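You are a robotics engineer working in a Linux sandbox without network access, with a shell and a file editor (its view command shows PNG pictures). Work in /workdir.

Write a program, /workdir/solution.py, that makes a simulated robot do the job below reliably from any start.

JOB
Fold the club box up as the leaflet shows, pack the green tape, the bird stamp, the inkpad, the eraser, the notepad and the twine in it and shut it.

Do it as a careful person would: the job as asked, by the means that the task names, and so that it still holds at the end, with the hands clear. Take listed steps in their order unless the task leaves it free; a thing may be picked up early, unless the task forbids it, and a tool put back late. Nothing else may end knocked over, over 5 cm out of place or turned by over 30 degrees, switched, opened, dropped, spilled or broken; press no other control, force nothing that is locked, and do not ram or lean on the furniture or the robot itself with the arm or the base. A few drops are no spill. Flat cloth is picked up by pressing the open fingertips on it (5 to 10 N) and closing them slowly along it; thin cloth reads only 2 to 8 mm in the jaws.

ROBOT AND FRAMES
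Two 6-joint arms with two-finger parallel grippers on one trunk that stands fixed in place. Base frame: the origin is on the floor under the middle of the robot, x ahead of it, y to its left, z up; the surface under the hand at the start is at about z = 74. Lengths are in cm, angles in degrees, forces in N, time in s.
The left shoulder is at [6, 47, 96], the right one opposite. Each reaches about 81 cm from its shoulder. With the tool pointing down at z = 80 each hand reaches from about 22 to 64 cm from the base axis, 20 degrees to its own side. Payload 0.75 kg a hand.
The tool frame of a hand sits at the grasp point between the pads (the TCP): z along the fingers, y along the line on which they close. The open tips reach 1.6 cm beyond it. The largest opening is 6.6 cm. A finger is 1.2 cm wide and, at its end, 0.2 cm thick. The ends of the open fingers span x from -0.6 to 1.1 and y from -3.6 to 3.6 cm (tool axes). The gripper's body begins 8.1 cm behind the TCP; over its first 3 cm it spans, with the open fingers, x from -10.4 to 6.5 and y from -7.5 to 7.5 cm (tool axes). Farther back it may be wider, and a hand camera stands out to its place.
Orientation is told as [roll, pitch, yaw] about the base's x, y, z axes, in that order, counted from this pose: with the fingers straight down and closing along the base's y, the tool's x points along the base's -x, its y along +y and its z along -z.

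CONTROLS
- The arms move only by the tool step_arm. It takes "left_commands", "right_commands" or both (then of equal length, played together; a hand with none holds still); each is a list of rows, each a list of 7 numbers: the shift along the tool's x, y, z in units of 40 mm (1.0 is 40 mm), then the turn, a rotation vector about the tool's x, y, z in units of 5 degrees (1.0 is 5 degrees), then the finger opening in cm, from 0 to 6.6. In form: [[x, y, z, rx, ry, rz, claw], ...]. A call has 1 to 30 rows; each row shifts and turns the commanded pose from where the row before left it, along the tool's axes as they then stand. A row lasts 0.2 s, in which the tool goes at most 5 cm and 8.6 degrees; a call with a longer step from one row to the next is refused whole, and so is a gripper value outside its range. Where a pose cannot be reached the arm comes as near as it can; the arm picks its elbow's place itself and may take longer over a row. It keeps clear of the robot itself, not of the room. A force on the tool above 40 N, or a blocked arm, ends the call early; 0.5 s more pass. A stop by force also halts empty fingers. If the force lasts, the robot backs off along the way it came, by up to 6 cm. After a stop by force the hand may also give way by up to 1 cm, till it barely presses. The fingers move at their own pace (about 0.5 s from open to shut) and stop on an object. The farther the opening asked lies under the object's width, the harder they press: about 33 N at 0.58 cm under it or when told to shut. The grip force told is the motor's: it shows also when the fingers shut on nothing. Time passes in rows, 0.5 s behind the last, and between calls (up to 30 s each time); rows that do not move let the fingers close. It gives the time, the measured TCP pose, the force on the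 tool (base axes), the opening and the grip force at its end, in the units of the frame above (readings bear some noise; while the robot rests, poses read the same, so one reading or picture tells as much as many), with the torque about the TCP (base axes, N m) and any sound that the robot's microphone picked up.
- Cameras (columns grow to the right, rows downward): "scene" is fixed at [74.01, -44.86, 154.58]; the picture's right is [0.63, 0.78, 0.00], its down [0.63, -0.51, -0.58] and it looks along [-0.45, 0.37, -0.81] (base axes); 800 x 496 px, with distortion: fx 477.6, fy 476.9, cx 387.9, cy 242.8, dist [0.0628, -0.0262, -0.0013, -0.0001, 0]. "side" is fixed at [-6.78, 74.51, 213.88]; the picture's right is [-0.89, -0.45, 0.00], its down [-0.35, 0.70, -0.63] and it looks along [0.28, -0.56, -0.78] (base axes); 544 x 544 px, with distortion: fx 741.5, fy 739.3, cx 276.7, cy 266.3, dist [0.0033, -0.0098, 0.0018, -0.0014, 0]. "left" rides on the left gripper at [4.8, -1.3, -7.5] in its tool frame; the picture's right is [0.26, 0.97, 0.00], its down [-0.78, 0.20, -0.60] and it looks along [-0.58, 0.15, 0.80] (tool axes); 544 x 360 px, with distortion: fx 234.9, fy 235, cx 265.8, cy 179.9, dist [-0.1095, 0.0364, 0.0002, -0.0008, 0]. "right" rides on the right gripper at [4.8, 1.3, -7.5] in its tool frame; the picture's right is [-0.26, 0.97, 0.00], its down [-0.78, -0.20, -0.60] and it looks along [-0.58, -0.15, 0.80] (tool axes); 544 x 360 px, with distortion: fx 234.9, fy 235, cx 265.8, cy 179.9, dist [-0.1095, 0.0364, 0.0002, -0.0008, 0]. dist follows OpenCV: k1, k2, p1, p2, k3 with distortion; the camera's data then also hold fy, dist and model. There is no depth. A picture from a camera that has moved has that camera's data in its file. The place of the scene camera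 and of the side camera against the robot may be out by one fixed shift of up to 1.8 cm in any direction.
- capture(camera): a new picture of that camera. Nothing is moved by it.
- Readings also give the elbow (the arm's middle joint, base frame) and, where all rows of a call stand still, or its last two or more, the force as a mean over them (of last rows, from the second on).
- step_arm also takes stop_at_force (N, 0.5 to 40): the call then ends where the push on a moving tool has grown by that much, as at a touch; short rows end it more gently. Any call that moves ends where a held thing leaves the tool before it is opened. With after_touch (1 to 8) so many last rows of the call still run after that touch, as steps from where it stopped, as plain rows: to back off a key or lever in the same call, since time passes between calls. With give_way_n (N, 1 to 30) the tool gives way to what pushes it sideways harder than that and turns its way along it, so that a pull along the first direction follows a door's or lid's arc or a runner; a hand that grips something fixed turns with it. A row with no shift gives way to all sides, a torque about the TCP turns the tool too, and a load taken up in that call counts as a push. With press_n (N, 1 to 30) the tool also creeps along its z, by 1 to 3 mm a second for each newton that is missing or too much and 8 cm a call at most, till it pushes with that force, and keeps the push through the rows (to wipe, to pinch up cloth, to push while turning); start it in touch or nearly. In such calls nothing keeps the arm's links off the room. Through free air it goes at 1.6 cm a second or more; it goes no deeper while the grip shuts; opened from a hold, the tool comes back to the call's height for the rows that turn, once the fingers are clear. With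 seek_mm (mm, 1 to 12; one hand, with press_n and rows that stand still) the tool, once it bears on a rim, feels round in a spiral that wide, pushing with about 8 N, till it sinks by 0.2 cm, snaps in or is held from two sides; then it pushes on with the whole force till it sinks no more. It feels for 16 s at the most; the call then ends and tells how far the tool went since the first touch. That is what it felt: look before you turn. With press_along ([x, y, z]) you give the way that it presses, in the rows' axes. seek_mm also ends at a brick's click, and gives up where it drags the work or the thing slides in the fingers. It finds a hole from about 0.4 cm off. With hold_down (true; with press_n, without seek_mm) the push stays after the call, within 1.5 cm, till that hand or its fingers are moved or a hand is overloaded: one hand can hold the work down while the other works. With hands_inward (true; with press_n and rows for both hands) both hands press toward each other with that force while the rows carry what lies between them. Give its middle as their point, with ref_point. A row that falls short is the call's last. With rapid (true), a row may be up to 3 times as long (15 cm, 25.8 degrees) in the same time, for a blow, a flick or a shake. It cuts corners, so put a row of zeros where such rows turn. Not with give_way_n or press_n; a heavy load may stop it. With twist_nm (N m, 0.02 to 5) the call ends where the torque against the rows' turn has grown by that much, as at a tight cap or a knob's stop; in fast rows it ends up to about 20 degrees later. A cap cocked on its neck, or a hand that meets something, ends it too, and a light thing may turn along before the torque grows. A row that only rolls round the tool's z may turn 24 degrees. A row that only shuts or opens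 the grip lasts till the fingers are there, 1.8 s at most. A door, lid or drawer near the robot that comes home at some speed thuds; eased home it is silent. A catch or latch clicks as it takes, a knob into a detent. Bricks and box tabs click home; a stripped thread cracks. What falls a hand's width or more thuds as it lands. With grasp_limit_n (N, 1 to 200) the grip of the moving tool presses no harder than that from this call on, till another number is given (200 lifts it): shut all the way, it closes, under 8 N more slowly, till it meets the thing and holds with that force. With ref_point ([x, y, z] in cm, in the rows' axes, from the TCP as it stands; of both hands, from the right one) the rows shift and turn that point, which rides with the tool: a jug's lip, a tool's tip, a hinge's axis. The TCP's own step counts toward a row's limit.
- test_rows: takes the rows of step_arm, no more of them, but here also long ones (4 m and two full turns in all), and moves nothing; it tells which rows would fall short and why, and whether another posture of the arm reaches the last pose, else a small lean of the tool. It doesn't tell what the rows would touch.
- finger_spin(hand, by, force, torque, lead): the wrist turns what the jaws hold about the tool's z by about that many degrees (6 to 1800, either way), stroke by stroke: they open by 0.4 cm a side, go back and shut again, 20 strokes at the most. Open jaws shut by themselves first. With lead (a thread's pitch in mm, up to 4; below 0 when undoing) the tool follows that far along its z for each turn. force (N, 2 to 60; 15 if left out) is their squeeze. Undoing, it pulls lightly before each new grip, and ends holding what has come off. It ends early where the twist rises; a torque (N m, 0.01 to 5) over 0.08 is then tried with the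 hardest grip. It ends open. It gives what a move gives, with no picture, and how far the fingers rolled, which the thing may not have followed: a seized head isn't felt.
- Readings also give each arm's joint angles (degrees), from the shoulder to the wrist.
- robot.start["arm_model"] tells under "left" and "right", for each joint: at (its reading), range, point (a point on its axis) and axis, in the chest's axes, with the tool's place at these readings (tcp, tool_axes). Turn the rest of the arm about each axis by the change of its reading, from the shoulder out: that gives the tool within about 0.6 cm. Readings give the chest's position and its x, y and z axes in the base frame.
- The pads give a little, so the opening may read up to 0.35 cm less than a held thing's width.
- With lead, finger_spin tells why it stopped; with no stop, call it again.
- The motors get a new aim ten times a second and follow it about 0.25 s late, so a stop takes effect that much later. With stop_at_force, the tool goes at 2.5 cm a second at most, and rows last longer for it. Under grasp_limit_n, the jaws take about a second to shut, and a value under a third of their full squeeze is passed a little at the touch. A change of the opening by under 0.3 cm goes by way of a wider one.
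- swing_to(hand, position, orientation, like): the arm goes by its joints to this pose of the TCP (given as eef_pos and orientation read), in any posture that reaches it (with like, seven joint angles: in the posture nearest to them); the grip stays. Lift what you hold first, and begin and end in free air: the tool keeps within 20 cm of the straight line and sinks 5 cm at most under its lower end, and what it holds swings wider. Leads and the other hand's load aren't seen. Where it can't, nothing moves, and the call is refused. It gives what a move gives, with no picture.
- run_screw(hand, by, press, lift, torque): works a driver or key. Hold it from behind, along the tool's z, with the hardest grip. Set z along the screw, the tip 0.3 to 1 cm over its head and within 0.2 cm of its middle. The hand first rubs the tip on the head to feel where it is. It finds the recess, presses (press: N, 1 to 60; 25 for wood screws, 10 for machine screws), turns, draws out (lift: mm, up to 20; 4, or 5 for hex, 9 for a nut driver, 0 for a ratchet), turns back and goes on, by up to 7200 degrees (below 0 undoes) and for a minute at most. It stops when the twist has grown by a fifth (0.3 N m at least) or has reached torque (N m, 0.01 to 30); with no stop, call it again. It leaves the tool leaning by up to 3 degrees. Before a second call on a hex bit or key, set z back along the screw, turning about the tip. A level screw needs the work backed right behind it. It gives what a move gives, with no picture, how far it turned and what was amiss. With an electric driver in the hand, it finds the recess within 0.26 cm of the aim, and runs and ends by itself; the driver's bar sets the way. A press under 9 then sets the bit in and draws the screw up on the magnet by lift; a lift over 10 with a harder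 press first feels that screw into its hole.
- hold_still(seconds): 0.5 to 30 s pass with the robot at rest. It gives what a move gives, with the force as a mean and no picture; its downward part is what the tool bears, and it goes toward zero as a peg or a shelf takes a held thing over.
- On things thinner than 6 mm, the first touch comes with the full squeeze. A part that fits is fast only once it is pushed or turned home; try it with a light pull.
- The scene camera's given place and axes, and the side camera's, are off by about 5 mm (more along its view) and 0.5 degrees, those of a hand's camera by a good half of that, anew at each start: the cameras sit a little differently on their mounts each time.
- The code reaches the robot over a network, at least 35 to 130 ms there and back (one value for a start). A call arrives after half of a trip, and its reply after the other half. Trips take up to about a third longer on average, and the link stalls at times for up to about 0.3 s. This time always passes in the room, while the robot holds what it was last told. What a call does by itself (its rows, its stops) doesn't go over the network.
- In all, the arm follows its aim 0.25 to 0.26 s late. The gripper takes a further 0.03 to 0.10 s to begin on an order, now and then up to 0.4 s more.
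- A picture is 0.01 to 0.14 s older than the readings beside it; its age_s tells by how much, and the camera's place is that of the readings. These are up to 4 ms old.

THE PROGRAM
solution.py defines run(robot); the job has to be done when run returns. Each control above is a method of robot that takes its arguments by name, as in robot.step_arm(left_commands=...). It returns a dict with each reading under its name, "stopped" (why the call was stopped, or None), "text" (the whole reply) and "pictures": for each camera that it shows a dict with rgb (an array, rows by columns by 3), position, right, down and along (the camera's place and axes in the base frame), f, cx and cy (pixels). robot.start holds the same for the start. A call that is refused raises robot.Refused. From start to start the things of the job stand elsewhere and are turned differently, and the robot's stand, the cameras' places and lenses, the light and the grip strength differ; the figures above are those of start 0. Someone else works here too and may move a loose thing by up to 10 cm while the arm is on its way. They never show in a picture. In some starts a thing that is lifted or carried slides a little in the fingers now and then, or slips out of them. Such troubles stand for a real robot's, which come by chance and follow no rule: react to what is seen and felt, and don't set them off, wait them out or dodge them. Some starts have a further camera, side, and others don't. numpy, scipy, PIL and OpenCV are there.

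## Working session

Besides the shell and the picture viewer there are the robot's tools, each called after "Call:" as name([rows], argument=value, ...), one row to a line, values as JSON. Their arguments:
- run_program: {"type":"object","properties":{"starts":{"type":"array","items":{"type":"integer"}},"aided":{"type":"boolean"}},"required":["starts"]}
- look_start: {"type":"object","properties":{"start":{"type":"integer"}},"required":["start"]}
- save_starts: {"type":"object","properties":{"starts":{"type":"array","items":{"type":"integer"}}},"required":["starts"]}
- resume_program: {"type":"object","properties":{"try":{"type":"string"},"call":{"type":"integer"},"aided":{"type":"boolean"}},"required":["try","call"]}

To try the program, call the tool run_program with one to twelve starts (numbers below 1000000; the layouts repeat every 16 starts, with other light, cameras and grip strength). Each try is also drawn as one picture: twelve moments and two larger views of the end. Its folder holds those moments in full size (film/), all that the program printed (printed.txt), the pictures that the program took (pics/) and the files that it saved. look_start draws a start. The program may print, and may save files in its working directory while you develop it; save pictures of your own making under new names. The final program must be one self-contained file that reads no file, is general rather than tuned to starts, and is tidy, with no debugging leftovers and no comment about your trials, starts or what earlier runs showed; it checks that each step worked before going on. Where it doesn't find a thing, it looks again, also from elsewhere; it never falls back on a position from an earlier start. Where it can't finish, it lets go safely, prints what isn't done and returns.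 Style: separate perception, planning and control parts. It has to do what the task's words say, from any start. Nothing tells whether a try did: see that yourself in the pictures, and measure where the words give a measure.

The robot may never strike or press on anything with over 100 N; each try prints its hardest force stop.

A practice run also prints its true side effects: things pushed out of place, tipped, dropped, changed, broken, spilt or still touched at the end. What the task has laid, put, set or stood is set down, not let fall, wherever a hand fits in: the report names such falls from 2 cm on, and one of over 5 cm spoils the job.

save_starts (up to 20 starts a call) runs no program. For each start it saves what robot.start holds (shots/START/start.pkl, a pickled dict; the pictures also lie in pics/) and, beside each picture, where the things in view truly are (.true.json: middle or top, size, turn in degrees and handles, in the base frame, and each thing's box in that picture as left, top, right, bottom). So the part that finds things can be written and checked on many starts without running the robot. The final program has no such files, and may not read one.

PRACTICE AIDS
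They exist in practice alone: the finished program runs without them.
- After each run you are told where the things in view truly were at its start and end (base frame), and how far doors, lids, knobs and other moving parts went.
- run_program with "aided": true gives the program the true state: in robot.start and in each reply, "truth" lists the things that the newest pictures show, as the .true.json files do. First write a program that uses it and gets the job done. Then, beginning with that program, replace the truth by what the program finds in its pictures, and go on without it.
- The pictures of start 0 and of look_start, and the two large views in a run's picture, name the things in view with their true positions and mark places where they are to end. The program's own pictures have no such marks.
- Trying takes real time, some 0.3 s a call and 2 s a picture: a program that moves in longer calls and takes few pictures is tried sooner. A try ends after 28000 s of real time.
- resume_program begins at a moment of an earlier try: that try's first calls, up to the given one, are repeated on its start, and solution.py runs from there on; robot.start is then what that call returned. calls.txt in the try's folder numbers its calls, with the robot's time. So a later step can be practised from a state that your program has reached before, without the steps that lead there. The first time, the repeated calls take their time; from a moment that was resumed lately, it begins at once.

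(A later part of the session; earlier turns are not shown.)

```bash
cd /workdir; cat lib/job.py lib/watch.py lib/pack.py
```

```text
from fold import *

# ---------------------------------------------------------------------------------------------
# The job
# ---------------------------------------------------------------------------------------------


class Job:
    """The leaflet's steps in their order, each checked in pictures and tried again if need be."""

    def __init__(self, robot):
        self.world = World(robot.start)
        self.mover = Mover(robot, self.world, robot.start)
        self.watcher = Watcher(self.world, self.mover, robot.start)

    def steps(self):
        return [("finding the box and the things", self.survey),
                ("laying the blank out", self.lay_out),
                ("folding the sides", self.fold_sides),
                ("folding the ears", self.fold_ears),
                ("raising the front wall", self.raise_front),
                ("rolling the front wall over", self.roll_over),
                ("folding the back wall", self.fold_back),
                ("folding the lid's flap", self.fold_flap),
                ("folding the lid's wings", self.fold_wings),
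                ("setting the box on its floor", self.set_down),
                ("packing the things", self.pack),
                ("shutting the lid", self.shut)]

    def angle(self, name):
        return self.world.angles[name]

    def is_at(self, goal, distance=1.0, angle=3.0):
        apart = gap(self.world.box, goal)
        return apart[0] < distance and apart[1] < angle

    def repeat(self, action, done, creases=(), tries=3):
        """Do something till the pictures show that it is done."""
        for attempt in range(tries):
            if done():
                return
            try:
                action(attempt)
            except Trouble as trouble:
                print(trouble)
                MARK(self, "trouble", trouble)
                self.folder.let_all_go()
            self.folder.rest_both()
            self.watcher.look(*creases)
        if not done():
            raise Trouble("it did not come out right in " + str(tries) + " tries")

    def survey(self):
        self.planner = Planner(self.world, self.watcher.things, self.watcher.survey())
        self.packer = Packer(self.world, self.mover, self.watcher, self.planner)
        self.folder = Folder(self.world, self.mover, self.watcher, self.planner)
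        self.folder.rest_both()

    def bring_to_place(self, distance, angle):
        for attempt in range(7):
            if self.planner.in_the_way():
                self.packer.clear_the_way()
            if self.is_at(self.planner.fold_pose, distance + 0.15 * attempt, angle + attempt):
                return
            if self.angle("side-") < 60:
                self.folder.slide(self.planner.box_way()[0])
            else:
                self.folder.shift_tray(self.planner.fold_pose)
                self.folder.rest_both()
                self.watcher.look()
        raise Trouble("the box could not be slid to where it is folded")

    def lay_out(self):
        self.bring_to_place(1.0, 4.0)
        self.watcher.calibrate()
        self.folder.rest_both()

    def fold_sides(self):
        for hand in ("right", "left"):
            name = "side" + TAG[hand]
            self.bring_to_place(1.6, 7)
            self.repeat(lambda attempt: self.folder.fold_side(hand, 143), lambda: self.angle(name) > 77, [name])

    def fold_ears(self):
        for hand, end in (("left", -1), ("right", -1), ("right", 1), ("left", 1)):
            name = ("front ear" if end < 0 else "back ear") + TAG[hand]
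            self.bring_to_place(1.6, 7)
            self.repeat(lambda attempt: self.folder.fold_ear(hand, end), lambda: self.angle(name) > 78, [name])

    def raise_front(self):
        self.bring_to_place(1.6, 7)
        self.repeat(lambda attempt: self.folder.raise_front(), lambda: self.angle("front") > 30 and self.angle("top") + self.angle("inner") > 22,
                    ["front", "top"])

    def roll_over(self):
        def roll(attempt):
            self.folder.roll_over()
            self.folder.latch()
        self.repeat(roll, lambda: self.mover.clicks >= 2, ["front", "top", "inner"], 2)

    def fold_back(self):
        def fold(attempt):
            self.folder.pinch("right", self.folder.tray_grasp("right", 0))
            self.folder.carry_tray("right", self.planner.tip_pose)
            self.watcher.look(cameras=(*HANDS, "scene"))
            self.folder.raise_back()
            self.folder.let_go("right", 3.0)
        self.packer.clear_the_way()
        self.repeat(fold, lambda: self.angle("back") > 35, ["back"], 1)

    def fold_flap(self):
        self.repeat(lambda attempt: self.folder.fold_flap(), lambda: self.angle("flap") > 55, ["flap"], 2)

    def fold_wings(self):
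        for hand in ("right", "left"):
            name = "wing" + TAG[hand]
            self.repeat(lambda attempt: self.folder.fold_wing(hand), lambda: self.angle(name) > 83, [name], 2)

    def set_down(self):
        def down(attempt):
            self.folder.set_down("right")
            self.folder.carry_tray("right", self.planner.pack_pose)
            self.folder.let_go("right")
        self.repeat(down, lambda: self.world.lying == "floor", ["back"], 1)

    def pack(self):
        for thing in self.watcher.things:
            self.packer.pack(thing)

    def shut(self):
        self.repeat(lambda attempt: self.folder.close_lid(), lambda: self.angle("back") + self.angle("lid") > 172, ["lid", "back"], 1)
from motion import *


class Watcher:
    """Takes the pictures, from where they are needed, and keeps what is known up to date."""
    REST = {"left": pose((32, 20, TABLE + 14), aim(25, -70, -60)), "right": pose((33, -32, TABLE + 14), aim(20, 70, 55))}
    SURVEY = [(((30, 2, 13), aim(25, -65, -60)), ((33, -26, 13), aim(15, 60, 50))),
              (((27, 22, 16), aim(0, 0, 0)), ((27, -36, 16), aim(0, 0, 0))),
              (((43, 18, 14), aim(10, -20, 0)), ((44, -32, 14), aim(10, 20, 0))),
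              (((34, 2, 10), aim(25, -70, 20)), ((36, -20, 10), aim(15, 60, -20)))]
    CLOSE_VIEWS = [(((-3, 10, 10), aim(30, -70, -60)), ((0, -12, 10), aim(10, 60, 0))),
                   (((-1, 8, 4), aim(35, -70, 0)), ((-2, -14, 5), aim(0, 0, 50))),
                   (((0, 12, 5), aim(12, -90, 0)), ((0, -11, 5), aim(0, 0, 0)))]

    def __init__(self, world, mover, start):
        self.world, self.mover, self.things = world, mover, make_things()
        self.fixed = [camera for camera in start["pictures"] if camera not in HANDS]
        self.first = [Picture(camera, data) for camera, data in start["pictures"].items()]
        for picture in self.first:
            if picture.camera in HANDS:
                world.set_mount(picture.camera, picture, start)
                world.attach(picture, mover.arms[picture.camera].q)

    def pictures(self, *cameras):
        return [self.mover.picture(camera) for camera in cameras or (*HANDS, *self.fixed)]

    def survey(self):
        """Find the box and the things from several sides. Returns the heights of what stands on the table."""
        pictures = self.first
        found = self.world.find_box(pictures) > 0.6
        for views in self.SURVEY:
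            self.mover.swing({hand: pose(vec(*p) + TABLE * Z, R) for hand, (p, R) in zip(HANDS, views)}, OPEN)
            new = self.pictures(*HANDS) if found and views is not self.SURVEY[1] else self.pictures()
            found = self.world.follow_box(new) > 0.6
            pictures = pictures + new
            MARK(self, "survey", found)
        if not found:
            raise Trouble("the box was not found")
        heights = height_map(self.world, pictures)
        level = ring_mean(np.float32(heights < 2.5), TABLE_GRID, 2.6, 4.5)[TABLE_GRID.index(SEARCH_GRID.xy)]
        self.ground = ramp(level, 0.3, 0.75) * ramp(-heights[TABLE_GRID.index(SEARCH_GRID.xy)], -16, -8)
        for thing in self.things:
            if not self.search(thing, pictures):
                self.look_round_for(thing)
        return heights

    def vacant(self, thing, grid):
        """The cells that no other thing lies on."""
        cells = np.ones(grid.shape, bool)
        for other in self.things:
            if other is not thing and other.place is not None:
                cells &= np.linalg.norm(grid.xy - other.place, axis=2) > 1.8
        return cells

    def search(self, thing, pictures, least=0.4):
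        """Look for a thing all over the table."""
        place, score = SEARCH_GRID.best(search_thing(self.world, thing, pictures)[0] * self.ground * self.vacant(thing, SEARCH_GRID))
        MARK(self, "search", thing.name, place, score)
        if score > least:
            thing.place, thing.yaw = place, None
        return score > least

    def look_round_for(self, thing):
        """Look for a thing from one place after another, above the open lid."""
        pictures = []
        for views in self.SURVEY:
            self.mover.swing({hand: pose((*p[:2], TABLE + 17), R) for hand, (p, R) in zip(HANDS, views)}, OPEN)
            pictures += self.pictures()
            if self.search(thing, pictures, 0.55) or (views is self.SURVEY[-1] and self.search(thing, pictures, 0.3)):
                return self.mover.swing(self.REST)
        raise Trouble(f"the {thing.name} was not found")

    def locate(self, thing, hand):
        """Measure a thing's place and turn with the camera of a hand that hovers over it."""
        picture, grid = self.mover.picture(hand), Grid(thing.place - 13, thing.place + 13, 0.1)
        camera_pose = self.world.camera_pose(picture)
        score, clear = thing.likeness(picture, camera_pose, grid)
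        score = cv2.GaussianBlur(score * (0.3 + 0.7 * clear), (0, 0), 2) * self.vacant(thing, grid)
        place, score = grid.best(score * (1 - np.linalg.norm(grid.xy - thing.place, axis=2) / 40))
        place, yaw, share = thing.fit_outline(picture, camera_pose, place)
        MARK(self, "locate", thing.name, place, yaw, score, share)
        seen = score > 0.25 and share > 0.35 and score + share > 1.0
        if seen:
            thing.place, thing.yaw = place, yaw
        return seen

    def track_things(self, pictures):
        """Notice things that are no longer where they were."""
        for thing in self.things:
            grid = Grid(thing.place - 14, thing.place + 14, 0.16)
            score, weight = search_thing(self.world, thing, pictures, grid)
            place, best = grid.best(score * self.vacant(thing, grid) * self.ground[SEARCH_GRID.index(grid.xy)])
            here = grid.index(thing.place)
            if best > 0.6 and score[here] < 0.2 and weight[here] > 0.8 and np.linalg.norm(place - thing.place) > 2:
                thing.place, thing.yaw = place, None
                MARK(self, "moved", thing.name, place, best)

    def look(self, *creases, cameras=(), shift=0.4, yaw=1.5):
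        """Measure the box anew; the creases named may have any angle."""
        world = self.world
        world.loosen(shift, yaw, {name: 1.5 for name, angle in world.angles.items() if abs(angle) > 2})
        pictures = self.pictures(*cameras)
        share = world.follow_box(pictures, creases)
        MARK(self, "look", share, creases)
        if not cameras:
            self.track_things(pictures)
        return share > 0.6

    def calibrate(self):
        """Look at the flat blank from close by, to learn where the fingertips truly are."""
        for views in self.CLOSE_VIEWS:
            self.mover.swing({hand: self.world.box @ pose(*view) for hand, view in zip(HANDS, views)}, OPEN)
            self.look(cameras=HANDS, shift=0.0, yaw=0.0)
from collections import Counter
from watch import *


class Packer:
    """The hand movements that pick the things up and put them down."""
    HOVER = pose((0, 0, -7))

    def __init__(self, world, mover, watcher, planner):
        self.world, self.mover, self.watcher, self.planner = world, mover, watcher, planner
        self.tries = Counter()

    def rest(self, hand):
        start = self.mover.aimed(hand)
        if gap(start, Watcher.REST[hand])[0] > 2:
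            self.mover.move(hand, pose((*start[:2, 3], max(start[2, 3], TABLE + 10)), start[:3, :3]), free=True)
            self.mover.swing({hand: Watcher.REST[hand]}, OPEN)

    def hover(self, thing, grasp):
        """Bring the open fingers over a thing. Returns whether that was only a small move."""
        mover, hand = self.mover, grasp.hand
        target = holding(thing.place, grasp.heading, grasp.lean) @ self.HOVER
        distance, angle = gap(mover.aimed(hand), target)
        self.rest(OTHER[hand])
        if distance > 6 or angle > 60:
            start = mover.aimed(hand)
            if start[2, 3] < TABLE + 10:
                mover.move(hand, pose((*start[:2, 3], TABLE + 11), start[:3, :3]), free=True)
            mover.swing({hand: pose((*target[:2, 3], TABLE + 11), target[:3, :3])}, OPEN)
        mover.move(hand, target, free=True)
        return distance < 2.5 and angle < 50

    def approach(self, thing, plan):
        """Hover over a thing till it has been measured from there. Returns the transfer that plan gives."""
        measured = False
        for _ in range(8):
            self.planner.set_obstacles(thing)
            transfer = plan(thing)
            if transfer is None:
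                raise Trouble(f"the {thing.name} cannot be reached")
            MARK(self, "plan", thing.name, transfer)
            if self.hover(thing, transfer.grasp) and measured:
                return transfer
            measured = self.watcher.locate(thing, transfer.grasp.hand)
            if not measured:
                self.rest(transfer.grasp.hand)
                if not self.watcher.search(thing, self.watcher.pictures(), 0.55):
                    self.watcher.look_round_for(thing)
        raise Trouble(f"the {thing.name} could not be measured")

    def move_thing(self, thing, plan):
        """Pick a thing up and set it down where plan says; then see where it lies."""
        transfer = self.approach(thing, plan)
        mover, grasp, hand = self.mover, transfer.grasp, transfer.grasp.hand
        arm, way = mover.arms[hand], self.planner.carry_way(thing, transfer)
        try:
            mover.place(hand, holding(thing.place, grasp.heading, grasp.lean), grasp.opening, 7, 0.15)
            mover.set_grip(hand, SHUT)
            MARK(self, "gripped", thing.name, arm.width)
            if arm.width < 1.0:
                raise Trouble(f"the {thing.name} was missed")
            mover.carrying = True
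            mover.follow({hand: mover.joint_path(hand, mover.line(hand, way[:1], 6) + way[1:])}, free=True)
            if arm.width < 1.0:
                raise Trouble(f"the {thing.name} slipped out")
            mover.place(hand, way[-1], within=0.15)
            mover.move(hand, holding(transfer.place, transfer.heading, grasp.lean, -0.3 if transfer.slot else -0.45), speed=5)
            MARK(self, "down", thing.name, arm.width)
            mover.set_grip(hand, min(OPEN, arm.width + 1.0))
            thing.place = transfer.place
        except Trouble as trouble:
            print(trouble)
            thing.place = mover.tip(hand)[:2, 3]
            mover.set_grip(hand, min(OPEN, max(arm.width + 1.0, 3.0)))
        mover.carrying, thing.yaw = False, None
        mover.move(hand, pose(2 * Z) @ mover.aimed(hand) @ self.HOVER, free=True)
        mover.set_grip(hand, OPEN)
        if not self.watcher.locate(thing, hand):
            self.rest(hand)
            self.watcher.search(thing, self.watcher.pictures(), 0.55)

    def clear_the_way(self):
        """Set aside the things that lie where the box is to be folded, as far as that can be done."""
        planner = self.planner
        while True:
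            zone = planner.work_zone()
            things = [thing for thing in planner.in_the_way() if self.tries[thing.name] < 4]
            if not things:
                break
            thing = min(things, key=lambda thing: (self.tries[thing.name], planner.side_of(thing), -zone[TABLE_GRID.index(thing.place)]))
            self.tries[thing.name] += 1
            try:
                self.move_thing(thing, lambda thing: planner.to_parking(thing, zone))
            except Trouble as trouble:
                print(trouble)
                MARK(self, "trouble", trouble)
        for hand in HANDS:
            self.rest(hand)

    def pack(self, thing):
        """Put a thing into the box, by way of a handier spot where it cannot go there at once."""
        planner = self.planner

        def plan(thing):
            return planner.to_slot(thing) or planner.to_handier_spot(thing)
        for _ in range(5):
            self.move_thing(thing, plan)
            for hand in HANDS:
                self.rest(hand)
            self.watcher.look(cameras=HANDS, shift=0.2, yaw=1.0)
            if planner.is_packed(thing):
                return
        raise Trouble(f"the {thing.name} could not be packed")
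```

```bash
cd /workdir; cat lib/world.py lib/plan.py
```

```text
from vision import *
from kin import *

HANDS = ("left", "right")


class World:
    """What is known of the box, its creases and the errors of arms and cameras, with covariance."""
    BOX, ANGLES = slice(0, 6), slice(6, 20)
    ERRORS = {"left": slice(20, 38), "right": slice(38, 56), "scene": slice(56, 62), "side": slice(62, 68)}
    ARM_SPREAD = [1.0, 1.0, 1.0, 3.0, 2.0, 3.5] + [0.25] * 3 + [0.3] * 3 + [0.06] * 3 + [0.35] * 3
    CAMERA_SPREAD = [1.1] * 3 + [0.5] * 3
    lying = "floor"
    PICTURE_SPREAD = vec(0.04, 0.04, 0.04, 0.12, 0.12, 0.12)

    def __init__(self, start):
        chest = vec(*start["chest position"])
        self.kinematics = {h: Kinematics(start["arm_model"][h], chest) for h in HANDS}
        self.x = np.zeros(68)
        self.x[2] = TABLE
        spread = [2, 2, 0.01, 0.03, 0.03, 5] + [0.05] * len(HINGES) + 2 * self.ARM_SPREAD + 2 * self.CAMERA_SPREAD
        self.P = np.diag(np.square(spread, dtype=float))
        self.mount, self.shift = {}, {}

    def set_mount(self, hand, picture, reading):
        self.mount[hand] = inverse(tool_pose(reading, hand) @ TIP) @ picture.stated
        self.shift[hand], quality = mount_shift(picture, self.mount[hand], reading[hand + "_gripper_width"])
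        return quality

    @property
    def box(self):
        return self.box_pose(self.x)

    @staticmethod
    def box_pose(x):
        return pose(x[:3], turn(Z, x[5]) @ turn(Y, x[4]) @ turn(X, x[3]))

    @property
    def angles(self):
        return dict(zip(HINGES, self.x[self.ANGLES]))

    def frames(self, x=None):
        x = self.x if x is None else x
        return self.frames_at(self.box_pose(x), dict(zip(HINGES, x[self.ANGLES])))

    def frames_at(self, box, angles):
        """The panels' frames; box is the pose of the panel that lies on the table."""
        return panel_frames(box @ inverse(panel_frames(np.eye(4), angles)[self.lying]), angles)

    def expect(self, name, angle, spread):
        """Forget a crease's angle and expect another."""
        i = 6 + HINGES.index(name)
        self.x[i] = angle
        self.P[i, :] = self.P[:, i] = 0
        self.P[i, i] = spread ** 2

    def put(self, box):
        """Note that the box has been moved to a pose."""
        self.x[:3] = box[:3, 3]
        self.x[3:6] = Rot.from_matrix(box[:3, :3]).as_euler("xyz", degrees=True)

    def loosen(self, shift=0.0, yaw=0.0, angles=None):
        """Allow for the box and its creases having moved."""
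        for i, spread in ((0, shift), (1, shift), (5, yaw)):
            self.P[i, i] += spread ** 2
        for name, spread in (angles or {}).items():
            self.P[(6 + HINGES.index(name),) * 2] += spread ** 2

    def _corrections(self, hand, x):
        e = x[self.ERRORS[hand]]
        middle = vec(35, 0, TABLE)
        R = from_rotvec(e[9:12])
        return e[:6], pose(e[6:9] + middle - R @ middle, R), TIP @ pose(e[12:15], from_rotvec(e[15:18]))

    def tip(self, hand, q, x=None):
        """The true pose of the fingertips at these joint readings."""
        offsets, before, after = self._corrections(hand, self.x if x is None else x)
        return before @ self.kinematics[hand].forward(q + offsets)[0] @ after

    def joints_for(self, hand, tip, q):
        """The joint readings at which the fingertips truly have this pose; None if out of reach."""
        offsets, before, after = self._corrections(hand, self.x)
        solved = self.kinematics[hand].solve(inverse(before) @ tip @ inverse(after), q + offsets)
        return None if solved is None else solved - offsets

    def attach(self, picture, q=None):
        """Note the arm's posture in a hand camera's picture."""
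        if picture.camera in HANDS:
            stated_tool = picture.stated @ inverse(TIP @ self.mount[picture.camera])
            solved = self.kinematics[picture.camera].solve(stated_tool, q)
            picture.q = q if solved is None else solved

    def camera_pose(self, picture, x=None):
        x = self.x if x is None else x
        name = picture.camera
        if name in HANDS:
            return self.tip(name, picture.q, x) @ pose(self.shift[name]) @ self.mount[name]
        e = x[self.ERRORS[name]]
        return pose(picture.stated[:3, 3] + e[:3], from_rotvec(e[3:]) @ picture.stated[:3, :3])

    def search_box(self, pictures):
        """The likeliest places (x, y, yaw) of the box in its present shape, by where the pictures are pink."""
        frames = self.frames_at(np.eye(4), self.angles)
        points = np.vstack([apply(frames[name], SURFACES[name]) for name in NAMES])
        levels = np.round(points[:, 2] / 1.5).astype(int)
        margin, grid = 60, TABLE_GRID
        evidence = [(p, p.lit * np.where(p.pink > 0, 1 - 0.6 * p.glare, -1)) for p in pictures]
        views = {level: np.pad(sum(p.from_above(self.camera_pose(p), image, grid, 1.5 * level) for p, image in evidence), margin)
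                 for level in set(levels)}
        places = []
        for yaw in range(0, 360, 4):
            cells = np.round(points @ turn(Z, yaw).T / grid.cell).astype(int) + margin
            score = sum(views[level][i:i + grid.shape[0], j:j + grid.shape[1]] for (i, j, _), level in zip(cells, levels))
            (x, y), value = grid.best(score)
            places.append((value, x, y, wrap(yaw)))
        places.sort(reverse=True)
        rival = next(place for place in places if abs(wrap(place[3] - places[0][3])) > 60)
        return [places[0][1:], rival[1:]]

    def find_box(self, pictures):
        """Look for the box all over the table. Returns the share of its edges that is then found."""
        x, P, fits = self.x.copy(), self.P.copy(), []
        for place in self.search_box(pictures):
            self.x, self.P = x.copy(), P.copy()
            self.x[[0, 1, 5]] = place
            self.loosen(2.0, 5.0)
            prior = self.x.copy(), self.P.copy()
            fits.append((self.update(pictures), *prior))
        _, self.x, self.P = max(fits, key=lambda fit: fit[0])
        return self.fit(pictures)

    def scan(self, pictures, name):
        """The angle of a crease at which the edges of what it carries are best seen in the pictures."""
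        subset = None if name == self.lying else np.flatnonzero(np.isin(EDGE_PANEL, CARRIED[name]))
        cameras, offsets = [self.camera_pose(p) for p in pictures], np.arange(-2.5, 2.6, 0.5)
        angles = np.arange(-14.0, 125.0, 3.5)
        scores = np.zeros(len(angles))
        for i, angle in enumerate(angles):
            frames = self.frames_at(self.box, {**self.angles, name: angle})
            for picture, camera_pose in zip(pictures, cameras):
                edges = Edges(picture, camera_pose, frames, subset)
                strength, visible = edges.strengths(picture, offsets)
                found = (strength * np.exp(-(offsets / 3) ** 2)).max(1) > 1
                scores[i] += np.where(found, 1.0, -1.0 * visible[:, len(offsets) // 2]) @ np.where(edges.silhouette, 1.0, 0.5)
        self.scores = scores
        return angles[np.argmax(scores - np.minimum(np.abs(angles - self.angles[name]), 30) / 10)]

    def follow_box(self, pictures, creases=()):
        """Fit the box anew; these creases may have any angle. Returns the share of its edges that is found."""
        prior = self.x.copy(), self.P.copy()
        share = self.fit(pictures)
        if share < 0.65:
            fitted = share, self.x, self.P
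            self.x, self.P = prior[0].copy(), prior[1].copy()
            share, self.x, self.P = max(fitted, (self.find_box(pictures), self.x, self.P), key=lambda fit: fit[0])
        scanned = {name: self.scan(pictures, name) for name in creases}
        if any(abs(angle - self.angles[name]) > 5 for name, angle in scanned.items()):
            fitted = share, self.x, self.P
            self.x, self.P = np.r_[self.x[self.BOX], prior[0][6:]], prior[1].copy()
            self.loosen(0.5, 2.0)
            for name, angle in scanned.items():
                self.expect(name, angle, 4)
            share, self.x, self.P = max(fitted, (self.fit(pictures), self.x, self.P), key=lambda fit: fit[0])
        return share

    def fit(self, pictures):
        """Update the state from those pictures in which the box's edges are matched. Returns their share."""
        prior, pictures = (self.x.copy(), self.P.copy()), list(pictures)
        while pictures:
            share = self.update(pictures)
            shares = [(edges.found.sum() + 6) / ((edges.visible | edges.found).sum() + 6) for edges in self.edges]
            if min(shares) > 0.5:
                return share
            self.x, self.P = prior[0].copy(), prior[1].copy()
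            del pictures[int(np.argmin(shares))]
        return 0.0

    @staticmethod
    def _twists(function, x, indices):
        """Spatial velocity of a pose per unit of each of these state entries."""
        back, twists = inverse(function(x)), []
        for i in indices:
            moved = x.copy()
            moved[i] += 1e-3
            D = (function(moved) @ back - np.eye(4)) / 1e-3
            twists.append([*D[:3, 3], D[2, 1], D[0, 2], D[1, 0]])
        return np.array(twists)

    def _linearise(self, picture, x, own):
        """The seen edges of a picture, and how they shift with the state and the picture's own error."""
        def camera(state, error=own):
            return self.camera_pose(picture, state) @ pose(error[:3], from_rotvec(error[3:]))
        frames = self.frames(x)
        edges = Edges(picture, camera(x), frames)
        wrench = np.hstack([edges.gradient, np.cross(edges.points, edges.gradient)])
        J = np.zeros((len(wrench), len(x)))
        J[:, :6] = wrench @ self._twists(self.box_pose, x, range(6)).T
        for i, name in enumerate(HINGES):
            parent, point, axis, _ = PANELS[name]
            w = np.radians(frames[parent][:3, :3] @ axis)
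            twist = np.r_[np.cross(apply(frames[parent], vec(*point, CARD / 2)), w), w]
            J[:, 6 + i] = (wrench @ twist) * (np.isin(edges.panel, CARRIED[name]) - float(name == self.lying))
        errors = self.ERRORS[picture.camera]
        J[:, errors] = -wrench @ self._twists(camera, x, range(errors.start, errors.stop)).T
        return edges, J, -wrench @ self._twists(lambda error: camera(x, error), own, range(6)).T

    def update(self, pictures, start=None):
        """Fit the state to the box's edges in these pictures. Returns the share of edges found."""
        size, count = len(self.x), len(pictures)
        prior = np.r_[self.x, np.zeros(6 * count)]
        covariance = np.zeros((len(prior),) * 2)
        covariance[:size, :size] = self.P
        covariance[size:, size:] = np.diag(np.tile(self.PICTURE_SPREAD ** 2, count))
        information = np.linalg.inv(covariance)
        state = prior.copy()
        if start is not None:
            state[:size] = start
        for limit in (40, 28, 20, 14, 9, 6, 4, 3, 2.5, 2.5):
            rows, misses, scales, report = [], [], [], []
            for k, picture in enumerate(pictures):
                own = slice(size + 6 * k, size + 6 * k + 6)
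                edges, J_state, J_own = self._linearise(picture, state[:size], state[own])
                J = np.zeros((len(J_state), len(state)))
                J[:, :size], J[:, own] = J_state, J_own
                reach = np.clip(2.5 * np.sqrt(((J @ covariance) * J).sum(1)), 2.5, limit)
                offsets = np.arange(-limit, limit + 0.01, 0.5)
                strength, visible = edges.strengths(picture, offsets)
                score = np.minimum(strength, 2 + 0.2 * strength) * np.exp(-0.7 * (offsets / reach[:, None]) ** 2)
                score[:, 1:-1] *= (strength[:, 1:-1] >= strength[:, :-2]) & (strength[:, 1:-1] >= strength[:, 2:])
                score *= (np.abs(offsets) <= reach[:, None]) & (strength > 1)
                best = score[:, 1:-1].argmax(1) + 1
                row = np.arange(len(best))
                a, b, c = (strength[row, best + d] for d in (-1, 0, 1))
                miss = offsets[best] + 0.25 * np.clip((a - c) / (a - 2 * b + c - 1e-9), -1, 1)
                found = score[row, best] > 0
                weight = np.where(edges.silhouette, 1.0, 0.6)[found] / 1.3
                rows.append(J[found] * weight[:, None])
                misses.append(miss[found] * weight)
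                scales.append(np.maximum(0.7, reach[found] / 4) * weight)
                edges.visible, edges.found = visible[:, len(offsets) // 2], found & (np.abs(miss) < 1.5)
                edges.picture = picture
                report.append(edges)
            J, miss, scale = np.vstack(rows), np.concatenate(misses), np.concatenate(scales)
            step = np.zeros(len(state))
            for _ in range(6):
                weight = 1 / (1 + ((miss - J @ step) / scale) ** 2) / np.maximum(1, scale)
                H = information + J.T @ (J * weight[:, None])
                step = np.linalg.solve(H, J.T @ (weight * miss) + information @ (prior - state))
            state += step
        self.x, self.P = state[:size], np.linalg.inv(H)[:size, :size]
        self.P = (self.P + self.P.T) / 2
        self.edges = report
        return sum(e.found.sum() for e in report) / max(1, sum((e.visible | e.found).sum() for e in report))
from collections import namedtuple
from functools import lru_cache
from itertools import product
from scipy.spatial import cKDTree
from things import *
from shape import *

# ---------------------------------------------------------------------------------------------
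# Planning: where the box is worked on, and how the things are grasped, carried and put down
# ---------------------------------------------------------------------------------------------
OPEN, SHUT = 6.6, 0.0
SIDE = {"left": 1, "right": -1}
TAG = {"left": "+", "right": "-"}
OTHER = {"left": "right", "right": "left"}
POSTURE = {"left": vec(50, 25, 100, 0, 60, 0), "right": vec(30, 25, 100, 0, 60, 0)}
WRIST, WRIST_REACH = vec(-0.6, 0, -21.6), 57.5
STAND_X, STAND_Z = 17.0, 83.3     # the front and top of the robot's own stand
BALANCE = vec(3, 0, 0)            # the point of the blank by which it slides without turning

Grasp = namedtuple("Grasp", "hand heading lean width opening")
Transfer = namedtuple("Transfer", "grasp place heading slot")


class Trouble(Exception):
    """A step could not be done as planned."""


def aim(lean, azimuth, yaw):
    """Tool axes: turned by yaw about the vertical, then leant so that they point toward azimuth."""
    a = np.radians(azimuth)
    return turn([np.sin(a), -np.cos(a), 0], lean) @ turn(Z, yaw) @ TOOL_DOWN


def inward(hand, lean, yaw=0.0):
    """Tool axes that lean out to the hand's own side."""
    return aim(lean, -90 * SIDE[hand], yaw)


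def on_table(x, y, yaw):
    return pose((x, y, TABLE), turn(Z, yaw))


def yaw_of(T):
    return np.degrees(np.arctan2(T[1, 0], T[0, 0]))


def holding(place, heading, lean, lift=0.0):
    """The fingertips' pose round a thing that is so far above the table."""
    return pose((*place, TABLE + 0.7 + lift), aim(lean, heading, heading))


@lru_cache(None)
def approach_points(opening):
    """Points on all that the hand sweeps as it comes down along its fingers."""
    points = np.vstack([hand_points(opening) - back * Z for back in (0, 2, 5, 8)])
    cells = np.round(points / np.where(points[:, 2:] > -3, 0.3, 1.2))
    return points[np.unique(np.c_[cells, points[:, 2] > -3], axis=0, return_index=True)[1]]


class Planner:
    UPRIGHT = 12                  # the lean with which things are put into the box
    SLOTS = {"front left": (-1.8, 4.8), "back right": (2.7, -4.8), "front right": (-1.8, -4.8),
             "back middle": (2.6, -0.2), "back left": (2.7, 4.6), "front middle": (-1.8, 0.0)}

    def __init__(self, world, things, heights):
        self.world, self.things = world, things
        x, y = np.moveaxis(TABLE_GRID.xy, 2, 0)
        _, blobs, sizes, _ = cv2.connectedComponentsWithStats((heights > 0).astype(np.uint8))
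        small = sizes[blobs, cv2.CC_STAT_AREA] * TABLE_GRID.cell ** 2 < 60
        for thing in things:
            near = np.linalg.norm(TABLE_GRID.xy - thing.place, axis=2) < thing.radius + 1.2
            heights[near | (small & np.isin(blobs, blobs[near]))] = 0
        self.open_table = distance_to(heights > 0)
        self.front = front = x[np.argmax(np.mean(heights == 0, 1, where=np.abs(y) < 40) > 0.5), 0]
        back = x[(heights >= 6) & (x > front + 25) & (np.abs(y + 6) < 14)].min(initial=90)
        self.middle = (front + back) / 2
        self.fold_pose = on_table(np.clip(np.clip(36.5, front + 13, back - 25.5), 35, 38.5), -6, 2)
        self.tip_pose, self.pack_pose = on_table(28.5, -3.5, -5), on_table(35.5, -1.5, -3)
        heights[x < front + 1.5] = 0
        layers = []
        for level in np.arange(0.5, 31):
            solid = (heights > level - 1) & (heights > 0)
            skin = solid & ((cv2.erode(solid.astype(np.uint8), np.ones((3, 3), np.uint8)) == 0) | (heights <= level))
            layers.append(np.c_[TABLE_GRID.xy[skin], np.full(skin.sum(), TABLE + level)])
        self.room = cKDTree(np.vstack(layers))

    def box_way(self):
        """The poses through which the blank is slid to where it is folded."""
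        start, goal = self.world.box, self.fold_pose
        change = wrap(yaw_of(goal) - yaw_of(start))
        pivot = apply(goal, BALANCE) if abs(change) < 50 else vec(self.middle, -8, TABLE)
        yaws = yaw_of(start) + np.linspace(0, change, int(abs(change) / 50) + 2)
        way = [on_table(*pivot[:2], yaw) @ pose(-BALANCE) for yaw in yaws] + [goal]
        return way[1:] if gap(start, way[0])[0] < 3.5 else way

    def turning_points(self, target):
        """For each hand a point on a small outer panel: pressing on these, the hands can turn the blank."""
        points = [vec(x, side * y, 0) for x, y in ((-8, 11.2), (0, 11.4), (7.8, 11.2), (16.5, 10.5), (22.3, 0)) for side in (1, -1)]
        boxes = self.world.box, target

        def handy(hand, point):
            poses = [pose(apply(box, point), inward(hand, 20)) for box in boxes]
            return min(T[0, 3] for T in poses) > STAND_X + 7 and self.workable(hand, *poses)

        def worth(pair):
            apart = [box[:3, :3] @ (pair[0] - pair[1]) for box in boxes]
            return min(d[1] for d in apart) + np.linalg.norm(apart[0])
        pairs = list(product(*([point for point in points if handy(hand, point)] for hand in HANDS)))
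        if not pairs or worth(max(pairs, key=worth)) < 30:
            raise Trouble("the blank cannot be turned from here")
        return dict(zip(HANDS, max(pairs, key=worth)))

    def work_zone(self):
        """How far each cell lies from where the box and the folding fingers will pass."""
        way = [self.world.box] + self.box_way() + [self.tip_pose]
        cells = np.zeros(TABLE_GRID.shape, bool)
        for first, last in zip(way, way[1:]):
            for t in np.linspace(0, 1, 8):
                cells |= footprint(panel_frames(blend(first, last, t), {}))
        for box, x in ((self.fold_pose, 0), (self.tip_pose, 16.3)):
            cells[TABLE_GRID.index(apply(box, block_points((x - 2.5, -20.5, 0), (x + 2.5, 20.5, 0), 0.3)))] = True
        return distance_to(cells)

    def in_the_way(self):
        zone = self.work_zone()
        return [thing for thing in self.things if zone[TABLE_GRID.index(thing.place)] < thing.radius + 1.2]

    def side_of(self, thing):
        return "left" if thing.place[1] > self.fold_pose[1, 3] else "right"

    def is_packed(self, thing):
        """Whether a thing lies in the box, clear of where the flap and the wings go in."""
        x, y, _ = apply(inverse(self.world.box), thing.surface()).T
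        return x.min() > -4.45 and x.max() < 5.6 and np.abs(y).max() < 8.2

    def free_slots(self, thing):
        """The places in the box that no other thing takes up, the thing's own first."""
        taken = [apply(inverse(self.world.box), (*other.place, TABLE))[:2] for other in self.things if other is not thing]
        own = list(self.SLOTS)[self.things.index(thing)]
        slots = sorted(self.SLOTS, key=lambda slot: (slot != own, "middle" in slot))
        return [slot for slot in slots if np.abs(np.array(taken) - self.SLOTS[slot]).max(1).min() > 3.3]

    def bearing(self, hand, place):
        x, y = place - self.world.kinematics[hand].shoulder[:2]
        return np.degrees(np.arctan2(y, x))

    def in_reach(self, hand, T):
        return np.linalg.norm(apply(T, WRIST) - self.world.kinematics[hand].shoulder) < WRIST_REACH

    def workable(self, hand, *poses):
        """Whether the arm goes through these poses with its wrist well bent."""
        q = POSTURE[hand]
        for T in poses:
            q = self.world.joints_for(hand, T, q) if self.in_reach(hand, T) else None
            if q is None or q[4] < 12 or abs(q[3]) > 80 or abs(q[5]) > 160:
                return False
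        return True

    def set_obstacles(self, moved):
        """Note what stands about, apart from the thing that is to be moved."""
        frames = self.world.frames()
        card = np.vstack([apply(frames[name], surface_samples(name, 0.4)) for name in NAMES])
        others = [thing.surface() for thing in self.things if thing is not moved]
        self.loose = cKDTree(np.vstack([card[card[:, 2] > TABLE + 1.0], *others]))

    def clearance(self, points):
        """How far points stay from all obstacles, beyond the margin that each kind needs."""
        room, loose = (tree.query(points, distance_upper_bound=4)[0].min() for tree in (self.room, self.loose))
        stand = np.hypot(np.maximum(points[:, 0] - STAND_X, 0), np.maximum(points[:, 2] - STAND_Z, 0)).min()
        return min(room - 0.9, loose - 0.25, stand - 2.2, 2.0)

    def approach_clearance(self, T, opening):
        return self.clearance(apply(T, approach_points(round(opening, 1))))

    def grasps(self, thing):
        """The ways to pick a thing up with their costs, the best first."""
        if thing.is_round or thing.yaw is None:
            sides = [(heading, thing.size[1], 0) for heading in range(0, 360, 15)]
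        else:
            sides = [(thing.yaw + 90 * k + skew, thing.size[(k + 1) % 2], skew) for k in range(4) for skew in (0, -12, 12, -24, 24)]
        found = []
        for hand, (heading, width, skew), lean in product(HANDS, sides, (self.UPRIGHT, 0, 24, 34, 42, 48)):
            bearing = self.bearing(hand, thing.place)
            twist, T = wrap(heading - bearing), holding(thing.place, heading, lean)
            if abs(twist) > 140 or not self.in_reach(hand, T):
                continue
            for spare in (2.4, 1.3):
                opening = min(OPEN, width + spare + abs(skew) / 25)
                room = self.approach_clearance(T, opening)
                if room > 0:
                    cost = abs(lean - self.UPRIGHT) / 25 + abs(skew) / 12 + abs(twist) / 150 + width / 4 + 0.4 / (room + 0.1) - spare / 2
                    found.append((cost, Grasp(hand, bearing + twist, lean, width, opening)))
        return sorted(found, key=lambda option: option[0])

    def to_slot(self, thing):
        """A transfer into the box, or None."""
        grasps, heading = self.grasps(thing), yaw_of(self.world.box)
        for slot in self.free_slots(thing):
            place = apply(self.world.box, (*self.SLOTS[slot], 0))[:2]
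            for _, grasp in grasps:
                square = thing.is_round or thing.yaw is None or abs(wrap(2 * (grasp.heading - thing.yaw))) % 180 < 1
                if (grasp.lean == self.UPRIGHT and square and grasp.width < thing.size[1] + 0.1
                        and self.workable(grasp.hand, holding(place, heading, grasp.lean))
                        and self.workable(grasp.hand, holding(thing.place, grasp.heading, grasp.lean))):
                    return Transfer(grasp, place, heading, slot)
        return None

    def spots(self, thing, zone, spare):
        """Free spots outside a zone, some way apart from each other, the nearest and roomiest first."""
        cells = TABLE_GRID.xy
        others = np.min([np.linalg.norm(cells - other.place, axis=2) - other.radius for other in self.things if other is not thing], 0)
        room = np.minimum.reduce([zone - 1.3, self.open_table - 0.8, others - 1.2, cells[..., 0] - STAND_X - 4.5, 60 - cells[..., 0]]) - thing.radius
        cost = np.linalg.norm(cells - thing.place, axis=2) / 12 - np.minimum(room, 2.5) / 2
        free, spots = cells[room >= spare][np.argsort(cost[room >= spare])], []
        while len(free) and len(spots) < 150:
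            spots.append(free[0])
            free = free[np.linalg.norm(free - free[0], axis=1) > 2.2]
        return spots

    def to_parking(self, thing, zone):
        """A transfer to a free spot outside a zone, from where the thing is easy to take again, or None."""
        crowd = {hand: sum(self.side_of(other) == hand for other in self.things if other is not thing) for hand in HANDS}
        grasps = sorted(self.grasps(thing), key=lambda option: option[0] + 0.3 * crowd[option[1].hand] ** 2)
        kinds = {}
        for _, grasp in grasps:
            kind = grasp.hand, grasp.lean
            if kind not in kinds and self.workable(grasp.hand, holding(thing.place, grasp.heading, grasp.lean)):
                kinds[kind] = grasp
        for spare, grasp in product((0.6, 0.0), list(kinds.values())[:4]):
            hand, opening = grasp.hand, min(OPEN, max(grasp.width, thing.size[1]) + 1.4 + spare)
            spots = [spot for spot in self.spots(thing, zone, spare)
                     if self.in_reach(hand, holding(spot, self.bearing(hand, spot), self.UPRIGHT))]
            for place in spots[:25]:
                bearing = self.bearing(hand, place)
                for heading in sorted(bearing + vec(-70, -35, 0, 35, 70), key=lambda h: abs(h - grasp.heading) + 2 * abs(h - bearing)):
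                    poses = [holding(place, heading, lean) for lean in {grasp.lean, self.UPRIGHT}]
                    keys = np.linspace((*place, heading), (*thing.place, grasp.heading), 7)
                    if (all(self.approach_clearance(T, opening) > 0.2 + spare for T in poses) and self.workable(hand, *poses)
                            and self.workable(hand, *(holding(key[:2], key[2], grasp.lean, 2) for key in keys))):
                        return Transfer(grasp, place, heading, None)
        return None

    def to_handier_spot(self, thing):
        """A transfer to any free spot beside the box, or None."""
        elsewhere = np.linalg.norm(TABLE_GRID.xy - thing.place, axis=2) > 3
        return self.to_parking(thing, distance_to(footprint(self.world.frames())) * elsewhere)

    def carry_way(self, thing, transfer):
        """The fingertips' poses from the thing to its new place, as low as the way allows."""
        grasp, start = transfer.grasp, np.r_[thing.place, transfer.grasp.heading]
        end = np.r_[transfer.place, transfer.heading]
        held = apply(inverse(holding(thing.place, grasp.heading, grasp.lean)), thing.surface())
        points = np.vstack([hand_points(grasp.width)[::3], held])
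        over_wall = []
        if transfer.slot:
            gate = apply(self.world.box, (self.SLOTS[transfer.slot][0] - 1, SIDE[grasp.hand] * (HALF_Y + 5), 0))[:2]
            over_wall = [holding(gate, transfer.heading, grasp.lean, lift) for lift in (3.3, 5.3, 5.3)]
            over_wall += [holding(place, transfer.heading, grasp.lean, 5.3) for place in np.linspace(gate, transfer.place, 6)[1:]]
            end = np.r_[gate, transfer.heading]
        detours = sorted(product(range(-20, 21, 4), repeat=2), key=lambda offset: np.hypot(*offset))
        for lift, offset in [*product((1.3,), detours[:45]), *product((3.3, 5.3, 9.0), detours)]:
            via = (start + end) / 2 + (*offset, 0)
            keys = np.vstack([np.linspace(a, b, int(np.max(np.abs(b - a) / (2, 2, 10))) + 2)[1:] for a, b in ((start, via), (via, end))])
            way = [holding(key[:2], key[2], grasp.lean, lift) for key in (start, *keys)]
            needed = [0.5 if min(np.linalg.norm(key[:2] - a[:2]) for a in (start, end)) > 4 else -0.1 for key in keys]
            if (all(self.clearance(apply(T, points)) > least for T, least in zip(way[1:], needed))
                    and all(T[0, 3] > self.front + 2 for T in way[2:]) and self.workable(grasp.hand, *way, *over_wall)):
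                return way + over_wall
        raise Trouble(f"there is no free way for the {thing.name}")
```

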